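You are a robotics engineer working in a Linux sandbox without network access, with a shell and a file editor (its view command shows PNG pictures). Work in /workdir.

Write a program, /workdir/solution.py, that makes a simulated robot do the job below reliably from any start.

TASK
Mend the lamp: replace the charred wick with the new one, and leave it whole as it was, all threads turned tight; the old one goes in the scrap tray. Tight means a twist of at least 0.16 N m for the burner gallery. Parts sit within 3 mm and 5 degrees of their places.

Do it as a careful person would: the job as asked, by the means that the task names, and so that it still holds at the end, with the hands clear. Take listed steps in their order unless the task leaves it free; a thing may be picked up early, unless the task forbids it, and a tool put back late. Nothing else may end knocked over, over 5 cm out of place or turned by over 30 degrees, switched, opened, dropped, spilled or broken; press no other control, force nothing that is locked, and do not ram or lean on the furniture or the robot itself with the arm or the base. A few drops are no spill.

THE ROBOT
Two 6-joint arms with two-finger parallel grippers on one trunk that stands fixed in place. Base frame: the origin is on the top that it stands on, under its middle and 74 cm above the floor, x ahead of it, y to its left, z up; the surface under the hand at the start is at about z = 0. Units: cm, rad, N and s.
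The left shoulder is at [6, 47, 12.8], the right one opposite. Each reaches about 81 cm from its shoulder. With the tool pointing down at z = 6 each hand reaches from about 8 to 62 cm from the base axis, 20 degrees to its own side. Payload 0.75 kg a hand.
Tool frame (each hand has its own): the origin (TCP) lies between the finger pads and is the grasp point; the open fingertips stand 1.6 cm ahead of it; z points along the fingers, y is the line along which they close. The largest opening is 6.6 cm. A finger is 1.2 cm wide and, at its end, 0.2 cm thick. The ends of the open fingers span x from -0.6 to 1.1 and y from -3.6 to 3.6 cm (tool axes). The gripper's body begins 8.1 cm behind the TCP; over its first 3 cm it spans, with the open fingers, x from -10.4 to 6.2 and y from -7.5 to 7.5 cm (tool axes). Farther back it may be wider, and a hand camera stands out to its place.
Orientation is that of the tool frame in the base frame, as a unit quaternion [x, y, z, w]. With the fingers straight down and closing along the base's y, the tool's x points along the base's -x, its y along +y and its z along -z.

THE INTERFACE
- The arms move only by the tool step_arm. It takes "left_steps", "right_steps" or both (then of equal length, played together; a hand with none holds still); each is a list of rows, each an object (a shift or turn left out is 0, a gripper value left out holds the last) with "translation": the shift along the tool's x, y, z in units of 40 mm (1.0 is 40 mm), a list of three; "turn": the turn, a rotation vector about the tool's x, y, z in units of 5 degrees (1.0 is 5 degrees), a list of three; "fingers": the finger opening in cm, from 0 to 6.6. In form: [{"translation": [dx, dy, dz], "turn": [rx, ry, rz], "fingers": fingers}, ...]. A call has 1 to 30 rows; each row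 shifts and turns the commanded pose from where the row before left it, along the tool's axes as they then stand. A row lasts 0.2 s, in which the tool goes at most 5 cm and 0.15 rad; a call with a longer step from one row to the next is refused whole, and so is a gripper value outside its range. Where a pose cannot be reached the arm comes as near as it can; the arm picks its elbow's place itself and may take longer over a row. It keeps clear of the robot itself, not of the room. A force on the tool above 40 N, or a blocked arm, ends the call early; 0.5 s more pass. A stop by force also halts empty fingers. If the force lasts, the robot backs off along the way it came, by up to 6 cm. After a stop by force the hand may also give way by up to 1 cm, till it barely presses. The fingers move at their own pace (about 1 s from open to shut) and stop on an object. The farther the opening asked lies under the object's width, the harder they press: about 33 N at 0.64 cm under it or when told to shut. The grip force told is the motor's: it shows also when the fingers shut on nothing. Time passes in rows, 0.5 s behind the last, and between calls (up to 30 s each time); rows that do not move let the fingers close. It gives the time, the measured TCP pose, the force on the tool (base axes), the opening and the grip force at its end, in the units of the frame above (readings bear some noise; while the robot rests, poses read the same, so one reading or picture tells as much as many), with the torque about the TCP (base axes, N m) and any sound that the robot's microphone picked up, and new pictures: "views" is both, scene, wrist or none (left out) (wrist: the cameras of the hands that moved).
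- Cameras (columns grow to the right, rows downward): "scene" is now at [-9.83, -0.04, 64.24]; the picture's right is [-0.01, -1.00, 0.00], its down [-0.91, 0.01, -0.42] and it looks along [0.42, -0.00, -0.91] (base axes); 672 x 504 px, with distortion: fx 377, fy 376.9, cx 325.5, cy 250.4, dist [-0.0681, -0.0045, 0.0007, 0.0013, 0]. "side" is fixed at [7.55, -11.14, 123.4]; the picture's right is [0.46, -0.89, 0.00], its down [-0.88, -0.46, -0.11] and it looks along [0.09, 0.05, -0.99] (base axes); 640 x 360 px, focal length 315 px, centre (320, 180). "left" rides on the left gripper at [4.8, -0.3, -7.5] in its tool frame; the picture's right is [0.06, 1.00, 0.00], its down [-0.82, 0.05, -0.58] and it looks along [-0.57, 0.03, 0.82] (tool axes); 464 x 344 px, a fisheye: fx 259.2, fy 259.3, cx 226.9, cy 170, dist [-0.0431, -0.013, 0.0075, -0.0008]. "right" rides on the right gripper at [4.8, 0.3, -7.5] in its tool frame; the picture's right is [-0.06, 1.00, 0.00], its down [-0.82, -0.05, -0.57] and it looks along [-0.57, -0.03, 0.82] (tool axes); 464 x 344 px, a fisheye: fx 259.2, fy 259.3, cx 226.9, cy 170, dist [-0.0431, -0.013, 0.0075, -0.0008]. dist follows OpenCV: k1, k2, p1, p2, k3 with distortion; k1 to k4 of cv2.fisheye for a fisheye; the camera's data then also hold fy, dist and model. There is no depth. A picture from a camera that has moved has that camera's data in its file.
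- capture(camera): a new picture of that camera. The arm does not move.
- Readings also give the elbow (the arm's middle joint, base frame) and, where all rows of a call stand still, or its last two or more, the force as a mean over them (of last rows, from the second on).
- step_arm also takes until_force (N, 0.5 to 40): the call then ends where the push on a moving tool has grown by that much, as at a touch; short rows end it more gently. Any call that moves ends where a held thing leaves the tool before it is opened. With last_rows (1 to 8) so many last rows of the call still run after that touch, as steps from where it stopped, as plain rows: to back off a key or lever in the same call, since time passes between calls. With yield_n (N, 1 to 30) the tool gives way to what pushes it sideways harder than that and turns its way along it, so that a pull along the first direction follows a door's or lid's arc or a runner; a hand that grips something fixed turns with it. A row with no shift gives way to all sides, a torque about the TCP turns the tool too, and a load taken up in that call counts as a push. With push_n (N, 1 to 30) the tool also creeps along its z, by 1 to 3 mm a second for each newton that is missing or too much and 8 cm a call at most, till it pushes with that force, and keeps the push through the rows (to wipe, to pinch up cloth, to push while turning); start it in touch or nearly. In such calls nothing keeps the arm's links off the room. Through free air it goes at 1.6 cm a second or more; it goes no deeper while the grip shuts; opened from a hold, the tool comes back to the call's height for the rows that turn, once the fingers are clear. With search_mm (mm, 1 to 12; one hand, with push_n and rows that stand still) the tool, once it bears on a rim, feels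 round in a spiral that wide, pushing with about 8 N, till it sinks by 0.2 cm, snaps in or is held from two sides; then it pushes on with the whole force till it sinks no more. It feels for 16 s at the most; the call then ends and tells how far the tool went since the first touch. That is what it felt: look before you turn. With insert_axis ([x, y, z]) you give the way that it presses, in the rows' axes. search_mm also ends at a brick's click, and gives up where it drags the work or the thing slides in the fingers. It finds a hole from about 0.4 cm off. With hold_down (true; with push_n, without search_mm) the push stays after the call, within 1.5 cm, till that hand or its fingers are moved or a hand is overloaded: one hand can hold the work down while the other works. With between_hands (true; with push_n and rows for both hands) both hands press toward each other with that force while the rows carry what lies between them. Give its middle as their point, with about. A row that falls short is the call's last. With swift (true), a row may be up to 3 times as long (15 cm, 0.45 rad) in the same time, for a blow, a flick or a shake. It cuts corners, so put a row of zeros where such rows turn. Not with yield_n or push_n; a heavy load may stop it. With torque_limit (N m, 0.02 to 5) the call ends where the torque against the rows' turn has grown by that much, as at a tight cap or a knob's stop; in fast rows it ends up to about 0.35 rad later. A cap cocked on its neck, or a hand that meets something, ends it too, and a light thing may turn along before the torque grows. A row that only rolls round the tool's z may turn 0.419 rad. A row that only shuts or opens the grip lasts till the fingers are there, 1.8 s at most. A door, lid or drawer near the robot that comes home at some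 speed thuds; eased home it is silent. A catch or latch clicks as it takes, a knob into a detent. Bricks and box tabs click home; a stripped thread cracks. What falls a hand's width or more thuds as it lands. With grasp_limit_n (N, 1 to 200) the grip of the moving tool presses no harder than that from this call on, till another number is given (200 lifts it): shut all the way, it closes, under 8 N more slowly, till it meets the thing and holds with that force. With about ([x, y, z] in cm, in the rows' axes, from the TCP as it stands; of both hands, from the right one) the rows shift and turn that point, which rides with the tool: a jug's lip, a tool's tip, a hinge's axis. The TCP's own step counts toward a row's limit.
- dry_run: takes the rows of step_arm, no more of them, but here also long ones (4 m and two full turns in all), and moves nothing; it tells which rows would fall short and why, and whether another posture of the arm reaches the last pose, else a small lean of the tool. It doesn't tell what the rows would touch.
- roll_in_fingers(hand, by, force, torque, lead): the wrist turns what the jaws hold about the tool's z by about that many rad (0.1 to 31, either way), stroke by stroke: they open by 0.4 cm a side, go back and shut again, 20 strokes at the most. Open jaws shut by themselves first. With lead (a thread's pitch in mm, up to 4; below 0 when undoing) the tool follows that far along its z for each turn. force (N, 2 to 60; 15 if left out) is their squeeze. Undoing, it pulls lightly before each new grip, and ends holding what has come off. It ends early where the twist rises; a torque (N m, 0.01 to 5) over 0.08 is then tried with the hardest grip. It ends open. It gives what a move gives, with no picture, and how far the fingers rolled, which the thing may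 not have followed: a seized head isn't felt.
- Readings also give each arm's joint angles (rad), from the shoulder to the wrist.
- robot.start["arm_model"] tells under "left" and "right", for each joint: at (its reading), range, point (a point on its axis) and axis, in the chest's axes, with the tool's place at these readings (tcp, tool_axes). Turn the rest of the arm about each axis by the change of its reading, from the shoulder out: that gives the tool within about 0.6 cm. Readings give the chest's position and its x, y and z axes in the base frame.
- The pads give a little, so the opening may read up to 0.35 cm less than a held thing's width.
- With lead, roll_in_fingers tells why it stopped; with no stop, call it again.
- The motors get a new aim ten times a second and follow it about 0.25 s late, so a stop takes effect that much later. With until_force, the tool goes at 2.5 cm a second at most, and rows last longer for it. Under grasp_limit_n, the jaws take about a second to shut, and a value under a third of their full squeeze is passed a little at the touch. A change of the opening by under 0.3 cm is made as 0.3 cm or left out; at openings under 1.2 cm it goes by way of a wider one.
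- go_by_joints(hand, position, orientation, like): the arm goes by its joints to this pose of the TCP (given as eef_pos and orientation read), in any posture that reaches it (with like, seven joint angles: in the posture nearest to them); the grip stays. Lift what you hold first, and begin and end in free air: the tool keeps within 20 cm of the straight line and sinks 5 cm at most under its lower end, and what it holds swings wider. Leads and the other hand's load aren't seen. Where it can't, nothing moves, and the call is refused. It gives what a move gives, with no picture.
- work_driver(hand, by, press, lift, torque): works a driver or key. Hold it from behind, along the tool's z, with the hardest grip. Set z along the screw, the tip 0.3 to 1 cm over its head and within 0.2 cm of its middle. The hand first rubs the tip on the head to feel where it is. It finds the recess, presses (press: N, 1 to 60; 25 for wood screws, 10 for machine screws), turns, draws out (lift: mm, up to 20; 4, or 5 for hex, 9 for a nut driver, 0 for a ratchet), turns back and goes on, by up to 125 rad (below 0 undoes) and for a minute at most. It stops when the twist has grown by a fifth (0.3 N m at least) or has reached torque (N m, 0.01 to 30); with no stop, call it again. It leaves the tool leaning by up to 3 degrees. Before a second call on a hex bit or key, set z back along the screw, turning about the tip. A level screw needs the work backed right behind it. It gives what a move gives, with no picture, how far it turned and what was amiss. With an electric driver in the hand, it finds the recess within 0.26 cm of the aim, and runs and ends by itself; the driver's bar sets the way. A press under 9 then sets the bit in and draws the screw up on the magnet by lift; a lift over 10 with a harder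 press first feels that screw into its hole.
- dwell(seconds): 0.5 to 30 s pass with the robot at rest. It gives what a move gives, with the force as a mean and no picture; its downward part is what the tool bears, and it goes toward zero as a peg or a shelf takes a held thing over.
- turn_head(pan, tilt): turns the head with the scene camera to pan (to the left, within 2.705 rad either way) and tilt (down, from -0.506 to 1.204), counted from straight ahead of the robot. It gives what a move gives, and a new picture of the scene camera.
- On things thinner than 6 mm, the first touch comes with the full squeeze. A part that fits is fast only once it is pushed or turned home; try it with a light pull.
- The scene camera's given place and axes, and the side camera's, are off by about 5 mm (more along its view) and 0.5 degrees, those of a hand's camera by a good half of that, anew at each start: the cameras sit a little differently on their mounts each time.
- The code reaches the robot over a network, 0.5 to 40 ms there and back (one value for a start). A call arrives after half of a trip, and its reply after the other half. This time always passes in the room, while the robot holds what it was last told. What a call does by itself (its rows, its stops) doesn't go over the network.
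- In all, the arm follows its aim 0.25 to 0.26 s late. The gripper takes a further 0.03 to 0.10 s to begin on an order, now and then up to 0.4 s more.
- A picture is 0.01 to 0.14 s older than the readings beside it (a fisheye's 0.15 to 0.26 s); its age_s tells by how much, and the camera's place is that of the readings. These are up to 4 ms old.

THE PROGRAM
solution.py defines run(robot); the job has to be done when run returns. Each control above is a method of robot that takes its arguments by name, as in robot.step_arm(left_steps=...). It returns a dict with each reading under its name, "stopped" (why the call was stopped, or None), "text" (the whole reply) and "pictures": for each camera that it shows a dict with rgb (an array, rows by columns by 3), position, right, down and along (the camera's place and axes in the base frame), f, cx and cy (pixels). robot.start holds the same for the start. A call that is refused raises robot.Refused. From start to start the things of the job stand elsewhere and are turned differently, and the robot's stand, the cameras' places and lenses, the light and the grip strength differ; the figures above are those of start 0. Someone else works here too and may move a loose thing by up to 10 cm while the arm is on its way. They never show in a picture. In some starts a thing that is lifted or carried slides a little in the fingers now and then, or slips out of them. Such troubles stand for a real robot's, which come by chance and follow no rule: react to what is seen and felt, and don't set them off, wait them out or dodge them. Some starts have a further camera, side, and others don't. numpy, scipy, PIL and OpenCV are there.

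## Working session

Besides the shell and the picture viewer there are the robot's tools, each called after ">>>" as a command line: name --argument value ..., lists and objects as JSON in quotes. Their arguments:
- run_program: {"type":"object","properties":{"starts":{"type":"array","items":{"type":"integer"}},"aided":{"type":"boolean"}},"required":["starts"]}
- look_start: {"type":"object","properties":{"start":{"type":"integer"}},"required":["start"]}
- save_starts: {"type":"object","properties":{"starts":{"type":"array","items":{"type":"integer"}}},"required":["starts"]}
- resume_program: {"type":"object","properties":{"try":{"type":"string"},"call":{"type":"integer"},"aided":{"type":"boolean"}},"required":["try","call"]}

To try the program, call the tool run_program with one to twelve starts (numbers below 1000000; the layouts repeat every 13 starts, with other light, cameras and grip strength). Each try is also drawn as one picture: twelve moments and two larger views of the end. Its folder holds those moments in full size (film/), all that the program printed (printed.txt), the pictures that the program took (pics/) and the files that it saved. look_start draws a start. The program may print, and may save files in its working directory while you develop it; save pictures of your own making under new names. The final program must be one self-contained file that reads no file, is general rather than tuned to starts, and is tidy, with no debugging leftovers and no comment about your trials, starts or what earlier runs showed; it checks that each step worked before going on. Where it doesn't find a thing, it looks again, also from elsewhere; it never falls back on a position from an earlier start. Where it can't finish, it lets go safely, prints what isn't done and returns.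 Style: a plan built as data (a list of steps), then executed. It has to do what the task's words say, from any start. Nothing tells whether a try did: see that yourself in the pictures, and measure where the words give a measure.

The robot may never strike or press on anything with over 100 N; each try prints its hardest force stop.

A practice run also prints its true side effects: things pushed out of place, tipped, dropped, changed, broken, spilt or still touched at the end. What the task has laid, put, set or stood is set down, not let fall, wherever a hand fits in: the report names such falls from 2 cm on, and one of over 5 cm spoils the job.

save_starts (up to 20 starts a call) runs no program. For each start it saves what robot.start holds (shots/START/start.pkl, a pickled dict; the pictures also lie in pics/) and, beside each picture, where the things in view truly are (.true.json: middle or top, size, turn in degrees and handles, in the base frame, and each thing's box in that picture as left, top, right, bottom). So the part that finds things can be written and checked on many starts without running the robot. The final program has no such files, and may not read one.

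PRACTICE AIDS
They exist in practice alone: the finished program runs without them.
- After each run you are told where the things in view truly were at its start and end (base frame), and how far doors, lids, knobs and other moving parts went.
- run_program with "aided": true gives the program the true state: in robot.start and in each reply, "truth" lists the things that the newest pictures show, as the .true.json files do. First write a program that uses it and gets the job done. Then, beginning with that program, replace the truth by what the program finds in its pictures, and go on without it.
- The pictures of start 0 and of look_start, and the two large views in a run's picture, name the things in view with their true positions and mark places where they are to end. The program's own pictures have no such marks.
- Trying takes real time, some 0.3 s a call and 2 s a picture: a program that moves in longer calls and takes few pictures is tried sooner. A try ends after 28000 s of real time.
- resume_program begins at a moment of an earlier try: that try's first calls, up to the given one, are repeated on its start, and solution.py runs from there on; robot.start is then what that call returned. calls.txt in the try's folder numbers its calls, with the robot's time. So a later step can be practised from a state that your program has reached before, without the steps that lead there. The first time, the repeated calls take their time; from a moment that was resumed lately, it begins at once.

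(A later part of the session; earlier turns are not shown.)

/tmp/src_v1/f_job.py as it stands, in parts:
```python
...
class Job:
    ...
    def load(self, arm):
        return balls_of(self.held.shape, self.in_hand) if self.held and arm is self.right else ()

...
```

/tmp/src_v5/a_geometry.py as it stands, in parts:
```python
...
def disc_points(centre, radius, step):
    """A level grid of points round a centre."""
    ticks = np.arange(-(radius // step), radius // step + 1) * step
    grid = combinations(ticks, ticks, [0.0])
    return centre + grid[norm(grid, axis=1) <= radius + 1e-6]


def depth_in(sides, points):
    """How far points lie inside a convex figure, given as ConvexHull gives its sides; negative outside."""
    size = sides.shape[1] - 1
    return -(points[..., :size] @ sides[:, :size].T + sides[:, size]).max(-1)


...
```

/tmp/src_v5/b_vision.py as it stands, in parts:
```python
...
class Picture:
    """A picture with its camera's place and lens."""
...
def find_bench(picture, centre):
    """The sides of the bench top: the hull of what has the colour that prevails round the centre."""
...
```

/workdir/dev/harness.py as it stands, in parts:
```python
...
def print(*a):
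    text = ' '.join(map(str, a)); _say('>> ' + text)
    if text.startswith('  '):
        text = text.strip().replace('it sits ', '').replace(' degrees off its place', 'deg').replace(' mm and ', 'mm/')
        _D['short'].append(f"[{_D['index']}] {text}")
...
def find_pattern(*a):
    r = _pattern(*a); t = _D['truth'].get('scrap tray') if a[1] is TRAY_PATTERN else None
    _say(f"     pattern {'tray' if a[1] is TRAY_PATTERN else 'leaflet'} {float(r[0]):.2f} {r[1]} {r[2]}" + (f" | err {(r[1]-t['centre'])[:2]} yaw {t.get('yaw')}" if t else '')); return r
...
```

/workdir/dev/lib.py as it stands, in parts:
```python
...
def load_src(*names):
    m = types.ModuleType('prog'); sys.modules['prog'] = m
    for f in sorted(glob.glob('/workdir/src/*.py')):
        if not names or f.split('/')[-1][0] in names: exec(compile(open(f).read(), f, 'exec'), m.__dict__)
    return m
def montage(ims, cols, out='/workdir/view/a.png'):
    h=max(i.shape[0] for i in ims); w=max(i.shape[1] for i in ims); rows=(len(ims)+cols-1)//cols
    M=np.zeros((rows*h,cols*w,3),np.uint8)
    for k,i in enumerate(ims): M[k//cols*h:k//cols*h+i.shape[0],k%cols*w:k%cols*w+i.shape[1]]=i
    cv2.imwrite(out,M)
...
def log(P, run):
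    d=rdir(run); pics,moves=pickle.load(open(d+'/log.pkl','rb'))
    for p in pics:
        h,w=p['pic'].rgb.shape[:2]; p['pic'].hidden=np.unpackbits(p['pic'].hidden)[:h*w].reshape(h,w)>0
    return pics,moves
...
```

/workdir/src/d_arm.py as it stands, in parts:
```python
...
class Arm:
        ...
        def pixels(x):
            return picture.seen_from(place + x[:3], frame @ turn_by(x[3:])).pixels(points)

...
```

```bash
cd /workdir; sed -n 401,770p src/f_job.py
```

```text
        arm = self.right
        arm.relax()
        arm.jaws(OPEN)
        place, frame = arm.pose()
        arm.move(place - 2.5 * frame[:, 2], frame, pace=0.5)
        arm.move(place - STAND_OFF * frame[:, 2], frame)

    def pull(self, most):
        """Draw upward with a force that grows to so many newtons; tells whether the gripped part came free."""
        arm = self.right
        arm.heard, (place, frame) = '', arm.pose()
        for force in np.arange(4.5, most, 1.5):
            arm.press(place + 0.04 * force * UP, frame, 0.5 * force * UP)
            if arm.pose()[0][2] > place[2] + 0.5 or arm.force[2] < -35:
                break
        if arm.heard or (arm.pose()[0][2] > place[2] + 0.5 and arm.force[2] > -15):
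            return True
        arm.move(place, frame, pace=0.3, learn=False)
        return False

    def lift(self, part, pose, most=32):
        """Lift the gripped part from that pose till it is clear; tells whether it came."""
        arm = self.right
        place, frame = arm.pose()
        if pose.stands() and norm(flat(pose.foot - self.lamp.foot)) < 3 and not self.pull(most):
            self.note(part)
            return False
        self.note(part, in_hand=pose.into(place, frame))
        lowest = balls_of(part.shape, pose)[:, 2].min() - self.lamp.foot[2]
        rise = max(part.entry + 1.5 - lowest, 1) if lowest > 5 else 2.5
        for height in np.linspace(0, rise, int(rise / 2.6) + 2)[1:]:
            if place[2] + height > arm.pose()[0][2]:
                arm.move(place + height * UP, frame, pace=0.5, within=0.2)
        self.see_held(arm.look())
        return True

    def fetch(self, part):
        """Take a part, wherever it is, and lift it clear. From a makeshift grip it is put down and taken anew."""
        for _ in range(5):
            if self.held is not part:
                pose, frame, grade = self.approach(part)
                self.grip(part, pose, frame, grade)
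                if not self.lift(part, pose):
                    raise Trouble(f'the {part.name} does not come off')
            if self.grade == PROPER:
                return
            self.put_held_down()
        raise Trouble(f'the {part.name} cannot be taken the right way')

    def set_down(self, spot, swing=0):
        """Rest the held part on a spot, by touch. How it sits in a makeshift grip is not known well."""
        arm, part, proper = self.right, self.held, self.grade == PROPER
        self.travel(arm, *self.hand_for(spot + 3.5 * UP, swing))
        self.see_held(arm.look())
        place, frame = self.hand_for(spot, swing)
        early, late = (1.2, 2.0) if proper else (3.0, max(place[2] - spot[2] - 1.8, 0.8))
        arm.move(place + (early + 0.3) * UP, frame, within=0.4)
        past = arm.feel_down(place, frame, 0.2 - early, late)
        if proper and not -early < past < late:
            raise Trouble(f'the {part.name} does not meet the bench where it should')
        self.note(part, loose=self.pose_of(part).moved(past * UP))
        self.let_go()

    def put_held_down(self):
        if self.held:
            self.set_down(*self.free_spot())

    def line_up(self, part, aside):
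        """Bring the held part over the lamp's axis, both measured in the same picture."""
        arm = self.right
        self.travel(arm, *self.hand_for(self.lamp.at(part.entry + 1.8)))
        for _ in range(3):
            picture = arm.look()
            self.see_held(picture)
            if part is not SHADE:
                self.see_lamp(arm, picture)
            place, frame = self.hand_for(self.lamp.at(part.entry + 1.5) + aside)
            off = norm(place - arm.pose()[0])
            arm.move(place, frame, pace=0.6, within=0.12)
            if off < 0.7:
                break

    def seat(self, part, aside):
        """Lower the held part onto its seat; where it catches, try again. The gallery first has to go over the wick."""
        arm, onto = self.right, self.offsets[NEW_WICK] if part is GALLERY else aside
        for nudge in NUDGES:
            self.line_up(part, onto + flat(nudge))
            over, seat = arm.pose(), self.seat_of(part).foot
            clear = part is not GALLERY or arm.feel_down(*self.hand_for(seat + onto + flat(nudge)), -1.0, -1.4) > -1.4
            if clear and arm.feel_down(*self.hand_for(seat + aside + flat(nudge)), -0.5, 1.5) > -0.5:
                return self.note(part)
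            arm.move(*over, pace=0.5, learn=False)
        raise Trouble(f'the {part.name} catches on its way down')

    def snap_home(self):
        """Press the gripped spreader down till its catch is heard."""
        arm = self.right
        arm.heard, (place, frame) = '', arm.pose()
        for force in range(8, 38, 2):
            arm.press(arm.pose()[0] * UP + flat(place), frame, -force * UP)
            if arm.heard or arm.force[2] > 34:
                break
        if not arm.heard:
            raise Trouble('the flame spreader does not snap home')

    def misfit(self, part):
        """How far (a vector) and by how many degrees a part on the lamp sits off its place."""
        arm = self.right
        for view in [None] * (part is not SHADE) + LAMP_VIEWS[:1] + LAMP_VIEWS[:1:-1]:
            picture = self.view_lamp(arm, self.lamp.foot, *view) if view else arm.look()
            if picture is None:
                continue
            lamp = self.see_lamp(arm, picture)
            if part is SHADE:
                cover = [(each.shape, lamp.moved(each.home * lamp.axis)) for each in (SHADE, GALLERY)]
                self.lamp = fit_shape(picture, BASE, lamp, cover, 6, (1, 1, 0.05), 0.2).upright(13.5)
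                seen = fit_shape(picture, part.shape, self.seat_of(part), [(BASE, self.lamp)], 8, (1, 1, 0.05), 3)
            else:
                seen = self.see_part(part, picture)
            if seen and seen.share > 0.55:
                return part.middle(seen) - part.middle(self.seat_of(part)), seen.tilt()
        raise Trouble(f'the {part.name} is not seen on the lamp')

    def stroke(self, sense):
        """Take the gallery with the wrist rolled right back; gives a function that turns it to an angle."""
        arm = self.right
        self.steady_lamp()
        for _ in range(2):
            before, frame = self.lamp, tool_frame(arm.chain.heading(self.lamp.foot), 0, -sense * STROKE)
            self.travel(arm, self.seat_of(GALLERY).at(GALLERY.grip + STAND_OFF), frame)
            self.see_lamp(arm, arm.look())
            if norm(self.lamp.foot - before.foot) < 1.5:
                break
        self.grip(GALLERY, self.seat_of(GALLERY), frame)
        (place, frame), unwound, height = arm.pose(), self.unwound, self.seat_of(GALLERY).foot[2]

        def turn_to(angle):
            self.unwound = unwound - sense * angle
            rise = self.seat_of(GALLERY).foot[2] - height
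            arm.follow(arm.line(place + rise * UP, frame @ turn_by(np.radians(sense * angle) * UP), 1.5), learn=False)
            return sense * arm.torque[2]

        return turn_to

    # ------------------------------------------------------------ the steps

    def survey(self):
        self.scan(Picture(self.robot.start['pictures']['scene']))
        for arm in (self.left, self.right):
            arm.swing(arm.q)
            arm.jaws(OPEN)
            self.stand_clear(arm)
        for picture in self.overviews():
            self.scan(picture)
            if self.lamp and self.tray and NEW_WICK in self.loose:
                return
        raise Trouble('the lamp, the scrap tray and the new wick are not all found')

    def calibrate(self, side):
        """Look at the lamp from several sides to learn how the arm truly stands."""
        arm, views, landmark = getattr(self, side), [], self.lamp.at(18)
        for view in LAMP_VIEWS:
            picture = self.view_lamp(arm, landmark, *view)
            if picture is None:
                continue
            if not views:
                arm.find_mount(picture)
                picture = arm.placed(picture)
            guesses = [Pose(flat(landmark) + rise * UP, UP) for rise in (0, -1.5, 1.5)]
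            seen = sight(picture, WHOLE_LAMP, guesses, 4 if views else 7, (), 1.0, 6)
            if seen.share > 0.6:
                views.append((arm.q, Pose(seen.at(18), seen.axis).into(*arm.pose())))
                found = arm.calibrate(views, landmark)
        if len(views) < 3:
            raise Trouble(f'the {side} camera does not see the lamp')
        if arm is self.right:
            self.lamp = Pose(flat(found), UP)
        self.stand_clear(arm)

    def steady_lamp(self):
        """Press the open left fingers on the lamp's foot, astride its stem, unless they still press there."""
        arm = self.left
        if self.steadied and norm(self.steadied[0] - self.lamp.foot) < 0.8 and self.steadied[1] is arm.order:
            return
        self.free_lamp()
        for _ in range(2):
            place, frame = self.way_to_foot()
            self.travel(arm, place, frame)
            foot = self.see_lamp(arm, arm.look()).upright(4).foot
            if norm(foot - self.lamp.foot) < 2.5:
                break
            self.lamp = Pose(flat(foot), UP)
        place = foot + HOLD_HEIGHT * UP - HOLD_SHORT * flat(frame[:, 2]) / norm(frame[:2, 2]) - frame @ FINGERTIP
        self.steadied = (self.lamp.foot, None)
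        arm.move(place + 0.5 * UP - 2.5 * frame[:, 2], frame, within=0.15)
        arm.move(place + 0.7 * UP, frame, pace=0.5, within=0.12)
        if abs(arm.feel_down(place, frame, -0.6, 0.8)) > 0.6:
            raise Trouble("the left fingers do not meet the lamp's foot")
        for share in (0.5, 0.8, 1.0):
            arm.press(arm.pose()[0] * UP + flat(place), frame, -share * HOLD_FORCE * UP)
        if arm.force[2] < 0.6 * HOLD_FORCE:
            raise Trouble("the left fingers do not press on the lamp's foot")
        self.steadied = (self.lamp.foot, arm.order)

    def free_lamp(self):
        arm = self.left
        if self.steadied:
            self.steadied = None
            arm.relax()
            place, frame = arm.pose()
            arm.move(place + 0.5 * UP - 2.5 * frame[:, 2], frame, pace=0.5, learn=False)
            arm.move(place - 7 * frame[:, 2], frame)

    def leave_lamp(self):
        self.free_lamp()
        self.stand_clear(self.left)

    def put_aside(self, part):
        self.fetch(part)
        self.scan(next(self.overviews()))
        self.put_held_down()
        if not self.locate(part, self.right.look()):
            raise Trouble(f'the {part.name} does not stand where it was put')

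    def unscrew(self, part):
        """Turn the gallery off its thread, and lift it."""
        while part in self.mounted:
            if self.unwound > 360 * (THREAD_TURNS + 4):
                raise Trouble('the gallery does not come off its thread')
            turn_to = self.stroke(-1)
            for angle in [10, 20] + list(range(30, 2 * STROKE + 1, 30)):
                if turn_to(angle) > 1.2:
                    raise Trouble('the gallery resists')
            pose = Pose(self.right.pose()[0] - part.grip * UP, UP)
            if self.unwound < 360 * THREAD_TURNS + 60 or not self.lift(part, pose, 12):
                self.let_go()

    def scrap(self, part):
        """Stand a part in the middle of the scrap tray, unless it is seen in the tray."""
        for _ in range(3):
            picture = None if self.held else self.view_tray()
            if part in self.loose and not self.locate(part, picture):
                self.search_for(part)
            if part in self.loose and norm(flat(part.middle(self.loose[part])) - self.tray[0]) < 5:
                return
            self.fetch(part)
            self.scan(next(self.overviews()))
            self.set_down(self.tray[0] + TRAY_FLOOR * UP)
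        raise Trouble(f'the {part.name} is not seen in the scrap tray')

    def put_on(self, part):
        """Seat a part on the lamp and measure how it sits; if badly, seat it anew."""
        aside = np.zeros(3)
        for _ in range(3):
            self.fetch(part)
            if part is GALLERY:
                self.unwound = 360 * THREAD_TURNS
            if part is SPREADER:
                self.steady_lamp()
            self.seat(part, aside)
            if part is SPREADER:
                self.snap_home()
            self.let_go()
            off, tilt = self.misfit(part)
            self.offsets[part] = np.clip(flat(off), -0.15, 0.15)
            print(f'  it sits {10 * norm(off):.1f} mm and {tilt:.1f} degrees off its place')
            if norm(off) < part.slack and tilt < 3:
                return
            aside -= np.clip(flat(off), -0.25, 0.25)
        if norm(off) > 0.3 or tilt > 5:
            raise Trouble(f'the {part.name} does not sit in its place')

    def tighten(self, part):
        """Screw the gallery down till the twist has grown by TIGHT over what it takes to run."""
        running, twist = [], 0.0
        while twist < TIGHT:
            if self.unwound < -360 * 3:
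                raise Trouble('the gallery does not get tight')
            turn_to, angle = self.stroke(1), 0
            while angle < 2 * STROKE and twist < TIGHT:
                angle += 10 if twist < 0.1 and angle > 8 else 2
                running.append(turn_to(angle))
                twist = running[-1] - np.clip(np.median(running), 0.1, 0.2)
            self.let_go()
        early, self.unwound = self.unwound > 360, 0.0
        off, tilt = self.misfit(part)
        print(f'  the twist is {twist:.2f} N m; it sits {10 * norm(off):.1f} mm and {tilt:.1f} degrees off its place')
        if early or norm(off) > 0.3 or tilt > 5:
            raise Trouble('the gallery has stuck before its seat')

    def finish(self):
        self.stand_clear(self.right)

    # ------------------------------------------------------------ troubles

    def recover(self):
        """After a trouble: get the right hand free, trust its grip no more, and look the bench over."""
        arm, part = self.right, self.held
        arm.relax()
        if self.has_dropped():
            self.note(part, loose=part.shape.resting(flat(part.middle(self.pose_of(part))), 90, 0))
        self.grade = max(self.grade, STANDING)
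        if not (self.held and self.lift(part, self.pose_of(part))) and arm.opening < OPEN - 0.2:
            self.let_go()
        if self.steadied:
            self.steadied = (self.lamp.foot, None)
        self.scan(next(self.overviews()))


PLAN = [
    ('find the things', Job.survey),
    ('gauge the right arm', Job.calibrate, 'right'),
    ('gauge the left arm', Job.calibrate, 'left'),
    ('take the shade off', Job.put_aside, SHADE),
    ('take the chimney off', Job.put_aside, CHIMNEY),
    ("hold the lamp's foot", Job.steady_lamp),
    ('pull the flame spreader out', Job.put_aside, SPREADER),
    ('unscrew the burner gallery', Job.unscrew, GALLERY),
    ('put the burner gallery aside', Job.put_aside, GALLERY),
    ('put the charred wick in the scrap tray', Job.scrap, OLD_WICK),
    ('fit the new wick', Job.put_on, NEW_WICK),
    ('put the burner gallery on', Job.put_on, GALLERY),
    ('screw the burner gallery tight', Job.tighten, GALLERY),
    ('press the flame spreader in', Job.put_on, SPREADER),
    ("let go of the lamp's foot", Job.leave_lamp),
    ('put the chimney on', Job.put_on, CHIMNEY),
    ('put the shade on', Job.put_on, SHADE),
    ('see that the charred wick is still in the tray', Job.scrap, OLD_WICK),
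    ('stand clear', Job.finish),
]
GIVING_UP = [
    ('put down what is in the hand', Job.put_held_down),
    ("let go of the lamp's foot", Job.leave_lamp),
    ('stand clear', Job.finish),
]
ATTEMPTS = 4


def tried(job, action, *arguments):
    try:
        action(job, *arguments)
        return True
    except (Trouble, job.robot.Refused) as trouble:
        print(f'  {trouble}')
        return False


def carry_out(job, title, action, *arguments):
    """Do one step, with fresh attempts where it fails; tells whether it is done."""
    print(title)
    for _ in range(ATTEMPTS):
        if tried(job, action, *arguments):
            return True
        tried(job, Job.recover)
    return False


def run(robot):
    job = Job(robot)
    for index, step in enumerate(PLAN):
        if not carry_out(job, *step):
            for last_step in GIVING_UP:
                carry_out(job, *last_step)
            print('NOT DONE:', '; '.join(title for title, *_ in PLAN[index:]))
            return
    print('The lamp is mended.')
```

```bash
cd /workdir; cat dev/lib.py dev/ed.py dev/mk.sh; ls dev shots runs | head -150
```

```text
"""offline helpers: load src modules into one namespace, convert old logs"""
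import sys, glob, pickle, json, types, numpy as np, cv2
np.set_printoptions(precision=2, suppress=True, linewidth=200)
def load_src(*names):
    m = types.ModuleType('prog'); sys.modules['prog'] = m
    for f in sorted(glob.glob('/workdir/src/*.py')):
        if not names or f.split('/')[-1][0] in names: exec(compile(open(f).read(), f, 'exec'), m.__dict__)
    return m
def montage(ims, cols, out='/workdir/view/a.png'):
    h=max(i.shape[0] for i in ims); w=max(i.shape[1] for i in ims); rows=(len(ims)+cols-1)//cols
    M=np.zeros((rows*h,cols*w,3),np.uint8)
    for k,i in enumerate(ims): M[k//cols*h:k//cols*h+i.shape[0],k%cols*w:k%cols*w+i.shape[1]]=i
    cv2.imwrite(out,M)
def label(im,t):
    im=np.ascontiguousarray(im); cv2.putText(im,t,(5,16),0,.5,(0,255,255),1,cv2.LINE_AA); return im
def draw(P, pic, items, S=1.0, crop=None, text=''):
    """items: (shape,pose[,others]); crop: half size in px round the first item"""
    im = cv2.resize(pic.rgb[..., ::-1], None, fx=S, fy=S, interpolation=cv2.INTER_CUBIC); c=None
    for it in items:
        e = P.outline(pic, *it); e = e.only(pic.shows(e.pixels))
        if not len(e.points): continue
        if c is None: c=(e.pixels.min(0)+e.pixels.max(0))/2
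        tg, g = P.seek_edges(pic.blurred(.6), e, 2); good=(g>0)&(np.linalg.norm(tg-e.pixels,axis=1)<1)
        for p, k in zip(e.pixels, good):
            cv2.circle(im, tuple(np.round(((p+.5)*S-.5)*16).astype(int)), 14, (255, 0, 255) if k else (0, 0, 255), -1, cv2.LINE_AA, 4)
    if crop and c is not None:
        x0,y0=np.clip(c-crop,0,pic.size-2*crop); im=im[int(y0*S):int((y0+2*crop)*S),int(x0*S):int((x0+2*crop)*S)]
    return label(im[::-1, ::-1].copy() if pic.fisheye else im, text)
def old(P, run):
    sys.path.insert(0,'/workdir/dev'); import sol
    out=[]
    for tag,c in pickle.load(open(glob.glob(f'/workdir/runs/{run:03d}_*')[0]+'/log.pkl','rb')):
        p=P.Picture(dict(rgb=c.rgb,position=c.p,right=c.R[:,0],down=c.R[:,1],along=c.R[:,2],f=c.f[0],fy=c.f[1],cx=c.c[0],cy=c.c[1],model=c.model,dist=c.k))
        if getattr(c,'mask',None) is not None: p.hidden=c.mask
        p.truth={t['name']:t for t in (getattr(c,'truth',None) or [])}; p.tag=tag; p.mount=getattr(c,'mount',None); p.width=getattr(c,'width',None); p.id=f'{run}/{len(out)}'
        out.append(p)
    return out
def bundle(P, profs, views, sig, reaches=(6,4,3,2,2)):
    """views: [pic,pose,others]"""
    key=sorted({(p[0],p[1]) for pr in profs for p in pr}); V0=np.array(key,float); V=V0.copy()
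    S=np.array([sig(*k) if k[0]>0 else (1e-4,1e-4) for k in key],float)
    cur=lambda d: [[(round(float(V[key.index(p[:2])][0]),d),round(float(V[key.index(p[:2])][1]),d))+tuple(p[2:]) for p in pr] for pr in profs]
    segs=[(key.index(a[:2]),key.index(b[:2])) for pr in profs for a,b in zip(pr,pr[1:])]
    for reach in reaches:
        sh=P.Shape(*cur(4)); n=len(V)*2
        H=np.diag(1/S.ravel()**2); b=((V0-V)/S**2).ravel(); shares=[]
        for v in views:
            pic=v[0]; pose=P.fit_shape(pic,sh,v[1],v[2],reach,**(v[3] if len(v)>3 else {})); shares.append(pose.share)
            if len(v)<5: v[1]=pose
            if pose.count<8: continue
            e=P.outline(pic,sh,pose,v[2]); e=e.only(pic.shows(e.pixels)); tg,g=P.seek_edges(pic.blurred(.6),e,reach)
            X=e.points; G=np.stack([((pic.pixels(X+1e-3*a)-e.pixels)*e.normals).sum(1)*1e3 for a in np.eye(3)],1)
            F=P.frame_along(pose.axis); Y=X-pose.foot; Jp=np.c_[G,np.cross(Y,G)@F[:,:2]]; Gl=G@F; L=Y@F
            r=np.linalg.norm(L[:,:2],axis=1); gr=(Gl[:,:2]*L[:,:2]).sum(1)/r; rz=np.c_[r,L[:,2]]
            A=V[[s[0] for s in segs]]; B=V[[s[1] for s in segs]]
            u=np.clip(((rz[:,None]-A)*(B-A)).sum(-1)/np.maximum(((B-A)**2).sum(-1),1e-9),0,1); d=np.linalg.norm(A+u[...,None]*(B-A)-rz[:,None],axis=-1); k=d.argmin(1)
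            Js=np.zeros((len(X),n))
            for i,kk in enumerate(k):
                for j,a in zip(segs[kk],(1-u[i,kk],u[i,kk])): Js[i,2*j]+=a*gr[i]; Js[i,2*j+1]+=a*Gl[i,2]
            res=((tg-e.pixels)*e.normals).sum(1); w=np.minimum(g/8,1)/(1+(res/max(.7,reach/2))**2)
            pr=np.r_[[1/(v[3].get('shift',3) if len(v)>3 else 3)**2]*3,[1/np.radians(v[3].get('tilt',5) if len(v)>3 else 5)**2]*2]
            Ap=(Jp.T*w)@Jp+np.diag(pr); Bp=(Jp.T*w)@Js; K=np.linalg.solve(Ap,Bp)
            H+=(Js.T*w)@Js-Bp.T@K; b+=(Js.T*w)@res-K.T@((Jp.T*w)@res)
        V=V+np.linalg.solve(H,b).reshape(-1,2)
        print(reach,'share',np.round(np.mean(shares),3),end='; ')
    sd=np.sqrt(np.diag(np.linalg.inv(H))).reshape(-1,2); print()
    for pr in profs: print('  '.join(f"({V[key.index(p[:2])][0]:.2f}±{sd[key.index(p[:2])][0]:.2f},{V[key.index(p[:2])][1]:.2f}±{sd[key.index(p[:2])][1]:.2f})" for p in pr))
    print(cur(2)); return cur(3)
def rdir(run):
    r,_,s=str(run).partition('/'); return glob.glob(f'/workdir/runs/{int(r):03d}_start{s or "*"}')[0]
def log(P, run):
    d=rdir(run); pics,moves=pickle.load(open(d+'/log.pkl','rb'))
    for p in pics:
        h,w=p['pic'].rgb.shape[:2]; p['pic'].hidden=np.unpackbits(p['pic'].hidden)[:h*w].reshape(h,w)>0
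    return pics,moves
def shape_of(P,n,whole=False):
    return P.WHOLE_LAMP if whole else P.BASE if n=='lamp' else P.HOLDER if n=='holder' else {p.name:p.shape for p in (P.SHADE,P.CHIMNEY,P.SPREADER,P.GALLERY,P.OLD_WICK,P.NEW_WICK)}[n]
def chain_of(P,run,side):
    s=int(rdir(run).split('start')[-1]); return P.Chain(pickle.load(open(f'/workdir/shots/{s if s<33 else 0}/start.pkl','rb')),side)
def plot(series, cols=3, size=330, out='/workdir/view/a.png'):
    """series: list of (title, [(x,y),...])"""
    ims=[]; cs=[(255,255,255),(0,200,255),(255,120,0),(0,255,0),(255,0,255),(0,0,255),(255,255,0)]
    for t,sets in series:
        im=np.zeros((size,size,3),np.uint8); X=np.concatenate([s[0] for s in sets]); Y=np.concatenate([s[1] for s in sets])
        x0,x1,y0,y1=X.min(),X.max()+1e-9,Y.min(),Y.max()+1e-9
        f=lambda x,y:(int(20+(x-x0)/(x1-x0)*(size-40)),int(size-20-(y-y0)/(y1-y0)*(size-50)))
        cv2.line(im,f(0,y0),f(0,y1),(90,90,90)); cv2.line(im,f(x0,0),f(x1,0),(90,90,90))
        for k,(x,y) in enumerate(sets):
            for a,b in zip(x,y): cv2.circle(im,f(a,b),2,cs[k%7],-1)
        cv2.putText(im,f"{t} x {x0:.3g}..{x1:.3g} y {y0:.3g}..{y1:.3g}",(3,14),0,.42,(0,255,255),1,cv2.LINE_AA); ims.append(im)
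    montage(ims,cols,out)
def edit(f, pairs):
    p='/workdir/src/'+f; s=open(p).read()
    for a,b in pairs:
        if isinstance(a,tuple):
            i=s.index(a[0]); j=s.index(a[1],i); s=s[:i]+b+s[j:]
        else:
            assert s.count(a)==1,(f,a,s.count(a)); s=s.replace(a,b)
    open(p,'w').write(s)
#!/bin/bash
# usage: [EXTRA=file] mk.sh [final | RESUME-path|- [LAST [VERBOSE]]]
cd /workdir
if [ "$1" = final ]; then cat src/*.py > solution.py; exit; fi
R=None; [ -n "$1" ] && [ "$1" != - ] && R="'/workdir/runs/$1'"
{ cat src/*.py; echo; echo "RESUME, LAST, VERBOSE = $R, ${2:-None}, ${3:-0}"; cat dev/harness.py; [ -n "$EXTRA" ] && cat $EXTRA; } > solution.py
python -c "import ast;ast.parse(open('solution.py').read())"
dev:
M0.pkl
b1.py
b2.py
ba.py
ba2.py
ba3.py
ba4.py
base.py
bench.py
build.sh
crop.py
devrun.py
e1.py
e10.py
e11.py
e12.py
e13.py
e14.py
e15.py
e16.py
e17.py
e18.py
e19.py
e2.py
e20.py
e21.py
e22.py
e23.py
e24.py
e25.py
e3.py
e4.py
e5.py
e6.py
e7.py
e8.py
e9.py
ed.py
ev.py
fing.pkl
fingfit.py
fit.py
h1.py
hand.py
harness.py
k1.py
k2.py
k3.py
k4.py
k5.py
lampmove.py
lib.py
look1.py
look2.py
look3.py
look4.py
look5.py
look6.py
mask0.npy
mc.py
mix.py
mk.sh
mock.py
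mont.py
mv.py
obs0.pkl
s1.py
s2.py
s3.py
s4.py
sh1.py
show.py
sol.py
t.py
t10.py
t11.py
t12.py
t13.py
t14.py
t15.py
t16.py
t17.py
t18.py
t19.py
t2.py
t3.py
t4.py
t5.py
t6.py
t7.py
t8.py
t9.py
u14.py
u21.py
x1.py
x2.py
x3.py
x4.py

runs:
002_start0
003_start0
004_start0
005_start0
005_start3
005_start9
006_start0
007_start0
008_start0
009_start0
010_start0
011_start0
012_start0
013_start0
014_start0
015_start0
015_start21
015_start4
016_start0
017_start0
018_start0
019_start0
020_start0
021_start0
022_start0
023_start0
024_start0
025_start0
026_start0
027_start0
028_start0
029_start0
030_start0
032_start0
033_start0
034_start0
035_start0
036_start1
036_start10
036_start11
036_start12
036_start2
036_start3
036_start4
036_start5
036_start6
036_start7
036_start8
036_start9
```

```bash
cd /workdir; cat dev/harness.py 2>/dev/null | head -150; ls shots/0 shots/0/pics; cat shots/0/pics/*scene*.true.json | head -120
```

```text
# ======================= dev harness (not part of the final program) =======================
import pickle, sys, types, io, traceback, builtins, time as _time
np.set_printoptions(precision=2, suppress=True, linewidth=220)
_m = types.ModuleType('prog'); sys.modules['prog'] = _m
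for _k, _c in list(globals().items()):
    if isinstance(_c, type) and _c.__module__ == __name__:
        _c.__module__ = 'prog'; setattr(_m, _k, _c)
_PARTS = {p.name: p for p in (SHADE, CHIMNEY, SPREADER, GALLERY, OLD_WICK, NEW_WICK)}
_TN = {'shade': 'lamp shade', 'chimney': 'lamp chimney'}
_D = dict(pics=[], moves=[], step='', truth={}, quiet=0, text=[], index=0, short=[], wide=[])
def _say(text): _D['text'].append(text)
def print(*a):
    text = ' '.join(map(str, a)); _say('>> ' + text)
    if text.startswith('  '):
        text = text.strip().replace('it sits ', '').replace(' degrees off its place', 'deg').replace(' mm and ', 'mm/')
        _D['short'].append(f"[{_D['index']}] {text}")
class _Robot:
    def __init__(self, robot, n): self._r, self.n, self.start, self.Refused = robot, n, robot.start, robot.Refused
    def __getattr__(self, k):
        if k.startswith('_'): raise AttributeError(k)
        def call(**kw):
            self.n += 1
            r = getattr(self._r, k)(**kw); _D['r'] = r
            if r.get('pictures'): _D['truth'] = {t['name']: t for t in r.get('truth') or []}
            if r.get('stopped') or r.get('heard'): _say(f"     [{self.n}] t={r.get('t')} {k} stopped={r.get('stopped')} heard={r.get('heard')}")
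            if STOP_AT_DROP and 'left the tool' in str(r.get('stopped')) and not _D.get('dropped'):
                _D['dropped'] = r; raise _Dropped()
            return r
        return call
class _Dropped(BaseException): pass
STOP_AT_DROP = False
def _after_drop(job):
    r = _D['dropped']; job.right.read(r); job.left.read(r); part = job.held; _D['step'] = 'drop'
    b = io.BytesIO(); _P(b).dump(job); pickle.dump((job.robot.n, _D['index'], b.getvalue()), open('state_drop.pkl', 'wb'))
    where = job.pose_of(part).foot if part else job.right.pose()[0]
    print(f"  DROP {part and part.name} at call {job.robot.n} foot {where} lamp {job.lamp.foot}")
    job.right.look(); job.held = None; job.right.jaws(OPEN)
    job.leave_lamp(); job.view_from_above(flat(where), 24)
    t = part and _D['truth'].get(_TN.get(part.name, part.name)); print('  lies', t and (t['centre'], t['tilt']))
    if t: job.view_from_above(flat(t['centre']), t['centre'][2] + 16)
    job.stand_clear(job.right); list(job.overviews())
def _name(shape):
    return 'lamp' if shape in (BASE, WHOLE_LAMP) else 'holder' if shape is HOLDER else next((p.name for p in _PARTS.values() if shape in (p.shape, p.fallen)), '?')
def _report(kind, picture, shape, pose, s):
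    n = _name(shape); t = _D['truth'].get('lamp base' if n == 'lamp' else _TN.get(n, n)); h = 7 if n == 'lamp' else shape.height/2
    tr = f" | err {s.at(h)-t['centre']} true tilt {t['tilt']}" if t and 'centre' in t else ''
    _say(f"     {kind} #{len(_D['pics'])-1} {n}: at {s.at(h)} moved {s.at(h)-pose.at(h)} tilt {np.degrees(s.axis[:2])} n={s.count} share={s.share:.2f}{tr}")
    if _D['pics'] and picture.rgb is _D['pics'][-1]['pic'].rgb: _D['pics'][-1]['fits'].append((n, shape is WHOLE_LAMP, s, picture.place, picture.frame))
_sight, _fit = sight, fit_shape
def sight(picture, shape, guesses, *a, **k):
    _D['quiet'] += 1; s = _sight(picture, shape, guesses, *a, **k); _D['quiet'] -= 1
    _report(f'sight{a[0]}', picture, shape, guesses[0], s); return s
def fit_shape(picture, shape, pose, *a, **k):
    s = _fit(picture, shape, pose, *a, **k)
    if not _D['quiet']: _report('fit', picture, shape, pose, s)
    return s
_pattern = find_pattern
def find_pattern(*a):
    r = _pattern(*a); t = _D['truth'].get('scrap tray') if a[1] is TRAY_PATTERN else None
    _say(f"     pattern {'tray' if a[1] is TRAY_PATTERN else 'leaflet'} {float(r[0]):.2f} {r[1]} {r[2]}" + (f" | err {(r[1]-t['centre'])[:2]} yaw {t.get('yaw')}" if t else '')); return r
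def _wrap(cls, name, after):
    f = getattr(cls, name)
    def g(self, *a, **k):
        r = f(self, *a, **k); after(self, r, *a, **k); return r
    setattr(cls, name, g)
def _keep(pic, side, tool=None, mount=None):
    job = _D['job']
    _D['pics'].append(dict(pic=copy.copy(pic), side=side, step=_D['step'], truth=_D['truth'], fits=[], tool=tool, mount=mount, call=job.robot.n,
                           held=job.held and job.held.name, mounted=[p.name for p in job.mounted]))
_wrap(Arm, 'look', lambda s, pic: _keep(pic, s.side, s.pose(), s.mount))
_overviews = Job.overviews
def _overviews_logged(self):
    for pic in _overviews(self):
        _keep(pic, 'wide'); yield pic
Job.overviews = _overviews_logged
_wrap(Arm, 'move', lambda s, r, place, *a, **k: VERBOSE and _say(f"     [{s.robot.n}] {s.side} move {place} err {(s.pose()[0]-place)*10} mm F {s.force}"))
_wrap(Arm, 'jaws', lambda s, r, *a: _say(f"     [{s.robot.n}] {s.side} jaws {a} -> {s.opening} F {s.force}"))
_wrap(Arm, 'feel_down', lambda s, r, goal, frame, *a: _say(f"     [{s.robot.n}] {s.side} feel {a} past {r:.2f} off {(s.pose()[0]-goal+r*UP)*10} mm F {s.force} w {s.opening}"))
_wrap(Arm, 'press', lambda s, r, place, frame, force: _say(f"     [{s.robot.n}] {s.side} press {force[2]:.1f} at {s.pose()[0]} off {(s.pose()[0]-place)*10} mm turn {np.degrees(turn_of(s.pose()[1] @ frame.T))} F {s.force} w {s.opening}"))
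_wrap(Arm, 'calibrate', lambda s, r, *a: _say(f"     calib {np.degrees(s.errors)} {r}"))
_wrap(Arm, 'find_mount', lambda s, r, *a: _say(f"     mount {s.mount[0]}"))
_wrap(Job, 'way_to', lambda s, r, part, pose, *a: a or _say(f"     way {part.name} at {pose.foot} axis {pose.axis} grade {r[0]} z {None if r[1] is None else r[1][:, 2]}"))
def _logged(name):
    f = globals()[name]
    def g(pictures, shape, *a):
        _D['quiet'] += 1; score, pose = f(pictures, shape, *a); _D['quiet'] -= 1
        n = _name(shape); t = next((p['truth'][_TN.get(n, n)] for p in _D['pics'][:-4:-1] if _TN.get(n, n) in p['truth']), None); c = pose.at(shape.height / 2)
        _say(f"     {name} #{len(_D['pics'])-1} {n}: score {score:.2f} at {c} axis {pose.axis} tilt {pose.tilt():.0f}" + (f" | err {c-t['centre']} true tilt {t['tilt']}" if t else ''))
        for p in _D['pics'][-3:]: p['fits'].append((n, False, pose, p['pic'].place, p['pic'].frame))
        return score, pose
    globals()[name] = g
_logged('sight_in_all'); _logged('sight_glass')
_wrap(Arm, 'swing', lambda s, r, order: _say(f"     [{s.robot.n}] {s.side} swing to {np.degrees(order).round()} err {np.degrees(s.q-order)}"))
_wrap(Job, 'free_spot', lambda s, r: _say(f"     spot {r}"))
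_wrap(Job, 'travel', lambda s, r, arm, place, frame: _say(f"     [{s.robot.n}] {arm.side} travel {place} z {frame[:, 2]} q {np.degrees(arm.q).round()} err {arm.pose()[0]-place}"))
_follow = Arm.follow
def _follow_logged(self, path, learn=True):
    q0, fr = self.q, self.friction.copy(); _follow(self, path, learn)
    _D['moves'].append(dict(side=self.side, step=_D['step'], q0=q0, aim=path[-1], n=len(path), q=self.q, order=self.order, fr=fr, F=self.force, T=self.torque, learn=learn, call=self.robot.n, held=bool(_D['job'].held), t=_D['r']['t'], w=self.opening))
Arm.follow = _follow_logged
class _P(pickle.Pickler):
    def persistent_id(self, o): return o.name if isinstance(o, Part) else 'robot' if isinstance(o, _Robot) else None
def run(robot):
    first = 0
    if RESUME:
        n, first, blob = pickle.load(open(RESUME, 'rb')); robot = _Robot(robot, n)
        u = pickle.Unpickler(io.BytesIO(blob)); u.persistent_load = lambda k: robot if k == 'robot' else _PARTS[k]; job = u.load()
        job.__dict__.setdefault('cameras', ['scene']); job.__dict__.setdefault('pans', (-0.7, 0.4, -0.2)); job.__dict__.setdefault('grade', 0); job.__dict__.setdefault('gripped', job.right.opening)
    else:
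        robot = _Robot(robot, 0); _D['truth'] = {t['name']: t for t in robot.start.get('truth') or []}; job = Job(robot)
    _D['job'] = job; end = 'ALL DONE'
    try:
        if 'extra' in globals(): return extra(job)
        for index, step in list(enumerate(PLAN))[first:LAST]:
            _D['step'], _D['index'] = step[0], index; b = io.BytesIO(); _P(b).dump(job); pickle.dump((robot.n, index, b.getvalue()), open(f'state_{index}.pkl', 'wb'))
            _say(f"== {index} at call {robot.n} t={_D.get('r', {}).get('t')} cpu={_time.process_time():.0f}")
            if not carry_out(job, *step):
                end = f'NOT DONE from {index}'; _D['index'] = 'G'
                for last_step in GIVING_UP: carry_out(job, *last_step)
                break
    except _Dropped:
        end = 'DROPPED'
        try: _after_drop(job)
        except Exception: end += traceback.format_exc()
    except Exception:
        end = traceback.format_exc(); _say(end)
    finally:
        builtins.print(' | '.join(_D['short'])); builtins.print(end, robot.n, 'calls', _D.get('r', {}).get('t'), 's, cpu', round(_time.process_time()))
        open('detail.txt', 'w').write('\n'.join(_D['text']) + '\n')
        for p in _D['pics']: p['pic'].hidden = np.packbits(p['pic'].hidden)
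        pickle.dump((_D['pics'], _D['moves']), open('log.pkl', 'wb'))
shots/0:
pics
scan.pkl
scan2.pkl
start.pkl

shots/0/pics:
000_left.json
000_left.png
000_left.true.json
000_right.json
000_right.png
000_right.true.json
000_scene.json
000_scene.png
000_scene.true.json
000_side.json
000_side.png
000_side.true.json
{"time_s": 0.0, "things": [{"name": "lamp base", "centre": [17.8, -1.2, 7.0], "size": [16.5, 16.5, 14.0], "yaw": -109.0, "tilt": 0, "foot_top_z": [0.0, 14.0], "box": [276, 184, 385, 294]}, {"name": "new wick", "centre": [1.2, -15.1, 1.8], "size": [3.9, 3.7, 3.6], "yaw": -102.0, "tilt": 0, "foot_top_z": [0.0, 3.6], "box": [403, 339, 429, 364]}, {"name": "lamp chimney", "centre": [17.8, -1.2, 17.9], "size": [5.9, 5.9, 13.5], "yaw": -109.0, "tilt": 0, "foot_top_z": [11.2, 24.7], "box": [314, 173, 348, 218]}, {"name": "lamp shade", "centre": [17.8, -1.2, 17.3], "size": [15.2, 15.2, 8.2], "yaw": -109.0, "tilt": 0, "foot_top_z": [13.2, 21.4], "box": [281, 180, 380, 275]}, {"name": "flame spreader", "centre": [17.8, -1.2, 13.9], "size": [3.6, 3.6, 3.3], "yaw": -109.0, "tilt": 0, "foot_top_z": [12.2, 15.5], "box": [323, 212, 341, 218]}, {"name": "scrap", "top": [10.9, -23.5, 0.4], "size": [12.4, 9.4], "yaw": -89.0}, {"name": "leaflet", "centre": [38.3, -39.1, 13.3], "size": [42.0, 19.3, 26.5], "yaw": -102.0, "tilt": 0, "foot_top_z": [0.0, 26.5], "box": [403, 21, 693, 229]}, {"name": "scrap tray", "centre": [10.9, -23.5, 1.1], "size": [13.0, 10.0, 2.2], "yaw": -89.0, "tilt": 0, "foot_top_z": [0.0, 2.2], "box": [418, 265, 501, 324]}]}
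```

>>> save_starts --starts '[58,61,62,63,64,65,66,67,68,69,70,72,40,41,42,43,44,45,46,47]'

```text
shots/58: start.pkl, pics/000_scene.true.json, pics/000_right.true.json, pics/000_left.true.json, pics/000_side.true.json
shots/61: start.pkl, pics/000_scene.true.json, pics/000_right.true.json, pics/000_left.true.json, pics/000_side.true.json
shots/62: start.pkl, pics/000_scene.true.json, pics/000_right.true.json, pics/000_left.true.json, pics/000_side.true.json
shots/63: start.pkl, pics/000_scene.true.json, pics/000_right.true.json, pics/000_left.true.json, pics/000_side.true.json
shots/64: start.pkl, pics/000_scene.true.json, pics/000_right.true.json, pics/000_left.true.json, pics/000_side.true.json
shots/65: start.pkl, pics/000_scene.true.json, pics/000_right.true.json, pics/000_left.true.json, pics/000_side.true.json
shots/66: start.pkl, pics/000_scene.true.json, pics/000_right.true.json, pics/000_left.true.json, pics/000_side.true.json
shots/67: start.pkl, pics/000_scene.true.json, pics/000_right.true.json, pics/000_left.true.json, pics/000_side.true.json
shots/68: start.pkl, pics/000_scene.true.json, pics/000_right.true.json, pics/000_left.true.json, pics/000_side.true.json
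shots/69: start.pkl, pics/000_scene.true.json, pics/000_right.true.json, pics/000_left.true.json, pics/000_side.true.json
shots/70: start.pkl, pics/000_scene.true.json, pics/000_right.true.json, pics/000_left.true.json, pics/000_side.true.json
shots/72: start.pkl, pics/000_scene.true.json, pics/000_right.true.json, pics/000_left.true.json, pics/000_side.true.json
shots/40: start.pkl, pics/000_scene.true.json, pics/000_right.true.json, pics/000_left.true.json, pics/000_side.true.json
shots/41: start.pkl, pics/000_scene.true.json, pics/000_right.true.json, pics/000_left.true.json, pics/000_side.true.json
shots/42: start.pkl, pics/000_scene.true.json, pics/000_right.true.json, pics/000_left.true.json, pics/000_side.true.json
shots/43: start.pkl, pics/000_scene.true.json, pics/000_right.true.json, pics/000_left.true.json, pics/000_side.true.json
shots/44: start.pkl, pics/000_scene.true.json, pics/000_right.true.json, pics/000_left.true.json, pics/000_side.true.json
shots/45: start.pkl, pics/000_scene.true.json, pics/000_right.true.json, pics/000_left.true.json, pics/000_side.true.json
shots/46: start.pkl, pics/000_scene.true.json, pics/000_right.true.json, pics/000_left.true.json, pics/000_side.true.json
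shots/47: start.pkl, pics/000_scene.true.json, pics/000_right.true.json, pics/000_left.true.json, pics/000_side.true.json
```

```bash
cd /workdir; head -40 runs/053_start68/detail.txt | cut -c1-220; cat dev/show.py; cat dev/t16.py | head -40
```

```text
== 0 at call 0 t=None cpu=0
>> find the things
     sight32 #-1 lamp: at [19.53 -0.82  7.75] moved [-0.47  9.18  0.75] tilt [0.28 0.07] n=225 share=0.87 | err [ 0.43 -0.12  0.75] true tilt 0
     pattern leaflet 0.35 [ 23.8 -26.5   0. ] -84
     pattern tray 0.68 [ 14.  -20.8   0. ] 72 | err [ 1.1 -0.2] yaw -107.0
     sight25 #-1 holder: at [13.36 26.19  0.56] moved [-6.2  12.01 -0.24] tilt [-0.  0.] n=36 share=0.88
     sight42 #-1 new wick: at [ 1.81 -8.87  1.76] moved [-18.19   1.13  -0.02] tilt [-0.01  0.  ] n=34 share=0.81 | err [ 0.41 -0.27 -0.04] true tilt 0
     [1] left swing to [ -0.  -2.  78.  -0. 105.  -0.] err [-0.1   0.31 -0.03  0.23  0.06 -0.04]
     [3] left jaws (6.6,) -> 6.6 F [0.99 0.13 3.91]
     [4] left travel [29.98 46.99 36.  ] z [ 0.34  0.   -0.94] q [  0. -30.  95.   0.  96.  -0.] err [-0.1  -0.2  -0.42]
     [5] right swing to [ 49.  -5.  80.  -0. 106.  49.] err [-0.02  0.26  0.06  0.02 -0.01 -0.02]
     [7] right jaws (6.6,) -> 6.6 F [0.22 0.6  3.33]
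     [9] right travel [ 29.98 -47.01  36.  ] z [ 0.34  0.   -0.94] q [ -0. -30.  95.  -0.  96.   0.] err [ 0.   -0.09 -0.39]
     sight12.0 #0 lamp: at [19.58 -0.81  7.96] moved [0.02 0.01 0.96] tilt [0.26 0.06] n=226 share=0.87 | err [ 0.48 -0.11  0.96] true tilt 0
     pattern leaflet 0.52 [ 30.1 -30.7   0. ] -87
     pattern tray 0.68 [ 14.  -20.8   0. ] 72
     sight12.0 #0 holder: at [13.41 26.15  0.75] moved [ 0.04 -0.04 -0.05] tilt [-0.  0.] n=35 share=0.85
     sight12.0 #0 new wick: at [ 1.82 -8.87  1.77] moved [ 0.    0.   -0.01] tilt [-0.01  0.  ] n=34 share=0.81 | err [ 0.42 -0.27 -0.03] true tilt 0
== 1 at call 10 t=None cpu=8
>> gauge the right arm
     [12] right travel [ 15.33 -15.21  30.  ] z [ 0.04  0.13 -0.99] q [74. -9. 87.  0. 94. -0.] err [-0.07  0.05 -0.38]
     mount [ 4.7   0.01 -7.37]
     sight7 #1 lamp: at [20.39 -1.64  6.61] moved [ 0.83 -0.82 -0.39] tilt [-1.6   1.22] n=295 share=0.91 | err [ 1.29 -0.94 -0.39] true tilt 0
     calib [-0.37 -0.1  -0.24  1.82 -0.42  0.48 -0.02  0.01  0.  ] [19.51 -0.9  18.  ]
     [14] right travel [ 15.33 -15.21  18.  ] z [ 0.11  0.36 -0.93] q [ 74. -18. 121.  -2.  56.  -1.] err [-0.07 -0.02 -0.09]
     sight4 #2 lamp: at [19.53 -0.65  6.93] moved [-0.03  0.16 -0.07] tilt [0.34 0.6 ] n=295 share=0.79 | err [ 0.43  0.05 -0.07] true tilt 0
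     calib [-0.57 -0.15  0.11  1.92 -1.19 -0.09 -0.02  0.01 -0.  ] [19.6  -0.55 18.  ]
     [16] right travel [ 16.46 -11.37  27.  ] z [ 0.12  0.41 -0.91] q [ 74. -13. 100.  -2.  70.   0.] err [-0.    0.03 -0.15]
     sight4 #3 lamp: at [19.48 -0.46  6.91] moved [-0.08  0.36 -0.09] tilt [ 0.12 -0.4 ] n=340 share=0.93 | err [ 0.38  0.24 -0.09] true tilt 0
     calib [-0.75 -0.15 -0.04  1.96 -0.93 -0.62 -0.04  0.05 -0.01] [19.57 -0.61 18.  ]
     [18] right travel [17.3  -8.49 31.  ] z [ 0.07  0.25 -0.97] q [74. -0. 76. -2. 90. 41.] err [ 0.07 -0.01 -0.01]
     sight4 #4 lamp: at [19.49 -0.6   6.99] moved [-0.07  0.22 -0.01] tilt [-0.15 -0.13] n=325 share=0.92 | err [ 0.39  0.1  -0.01] true tilt 0
     calib [-0.87 -0.15 -0.07  2.04 -0.85 -0.87 -0.04  0.05 -0.01] [19.56 -0.64 18.  ]
     [20] right travel [17.87 -6.57 31.  ] z [ 0.07  0.25 -0.97] q [ 74.   4.  70.  -2.  92. -39.] err [ 0.02 -0.   -0.01]
     sight4 #5 lamp: at [19.58 -0.57  6.98] moved [ 0.02  0.24 -0.02] tilt [-0.02 -0.27] n=317 share=0.91 | err [ 0.48  0.13 -0.02] true tilt 0
     calib [-0.82 -0.16 -0.11  1.94 -0.74 -0.83 -0.13  0.05 -0.01] [19.55 -0.68 18.  ]
     [23] right travel [ 29.98 -47.01  36.  ] z [ 0.34  0.   -0.94] q [  1. -30.  94.  -2.  96.   0.] err [-0.11 -0.06  0.1 ]
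== 2 at call 23 t=67.9 cpu=12
>> gauge the left arm
     [25] left travel [15.44 13.75 30.  ] z [ 0.04 -0.13 -0.99] q [74. -6. 84. -0. 94. -0.] err [ 0.33 -0.11 -0.49]
from lib import *
P=load_src(); run=sys.argv[1]; pics,_=log(P,run); ims=[]
ids=[int(a) for a in sys.argv[2:]]; S=1.5 if len(ids)<=4 else 1.0
for i in ids:
    p=pics[i]; pic=p['pic']; last={}
    for n,whole,s,place,frame in p['fits']: last[n]=(shape_of(P,n,whole),s); pic=pic.seen_from(place,frame)
    items=[(sh,s,[o for m,o in last.items() if m!=n]) for n,(sh,s) in last.items()]
    ims.append(draw(P,pic,items,S,None,f"{i} {p['step'][:26]}"))
montage(ims,2 if len(ids)<=4 else 3)
from lib import *
P=load_src()
for run in ('50/48','50/45','50/46','44/20'):
    pics,moves=log(P,run)
    for side in ('left','right'):
        ms=[m for m in moves if m['side']==side]
        print(run, side, 'first q0', np.degrees(ms[0]['q0']).round(1))
        for m in ms[1:7:2]+ms[10:200:60]: print('   ', m['call'], 'aim', np.degrees(m['aim']).round(0), 'bias', np.degrees(m['fr'][:,0]).round(2), 'err', np.degrees(m['q']-m['aim']).round(2))
```

```bash
cd /workdir; cat > dev/t20.py <<'EOF'
from lib import *
P=load_src(); ims=[]
pics,_=log(P,'53/68')
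st=pickle.load(open('/workdir/shots/68/start.pkl','rb'))
tr={t['name']:t for t in json.load(open('/workdir/shots/68/pics/000_scene.true.json'))['things']}
print(tr['leaflet'])
for pic in (P.Picture(st['pictures']['scene']), pics[0]['pic']):
    bench=P.find_bench(pic,np.array([19.5,-.8,0]))
    im=pic.rgb[...,::-1].copy()
    g=P.disc_points(np.array([20.,0,0]),90,0.5); d=P.depth_in(bench,g)
    for p in pic.pixels(g[(abs(d)<0.25)]): cv2.circle(im,tuple(p.astype(int)),1,(0,0,255),-1)
    for p in pic.pixels(g[(abs(d-4)<0.25)]): cv2.circle(im,tuple(p.astype(int)),1,(0,255,255),-1)
    ims.append(im)
    big=P.ConvexHull(np.array([[-99,-99],[99,-99],[99,99],[-99,99]])).equations
    print(P.find_pattern(pic,P.LEAFLET_PATTERN,P.WORK_AREA,55,0,range(-150,-29,3),0.7,bench),P.find_pattern(pic,P.LEAFLET_PATTERN,P.WORK_AREA,55,0,range(-150,-29,3),0.7,big))
montage(ims,2)
EOF
cd dev && python t20.py
```

```text
{'name': 'leaflet', 'centre': [39.9, -39.5, 13.3], 'size': [42.0, 19.3, 26.5], 'yaw': -87.0, 'tilt': 0, 'foot_top_z': [0.0, 26.5], 'box': [33, 166, 286, 389]}
(np.float32(0.34730542), array([ 23.8, -26.5,   0. ]), -84) (np.float32(0.58510345), array([ 66.5, -29.3,   0. ]), -87)
(np.float32(0.5437636), array([ 30.1, -33.5,   0. ]), -87) (np.float32(0.5871296), array([ 66.5, -29.3,   0. ]), -87)
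```

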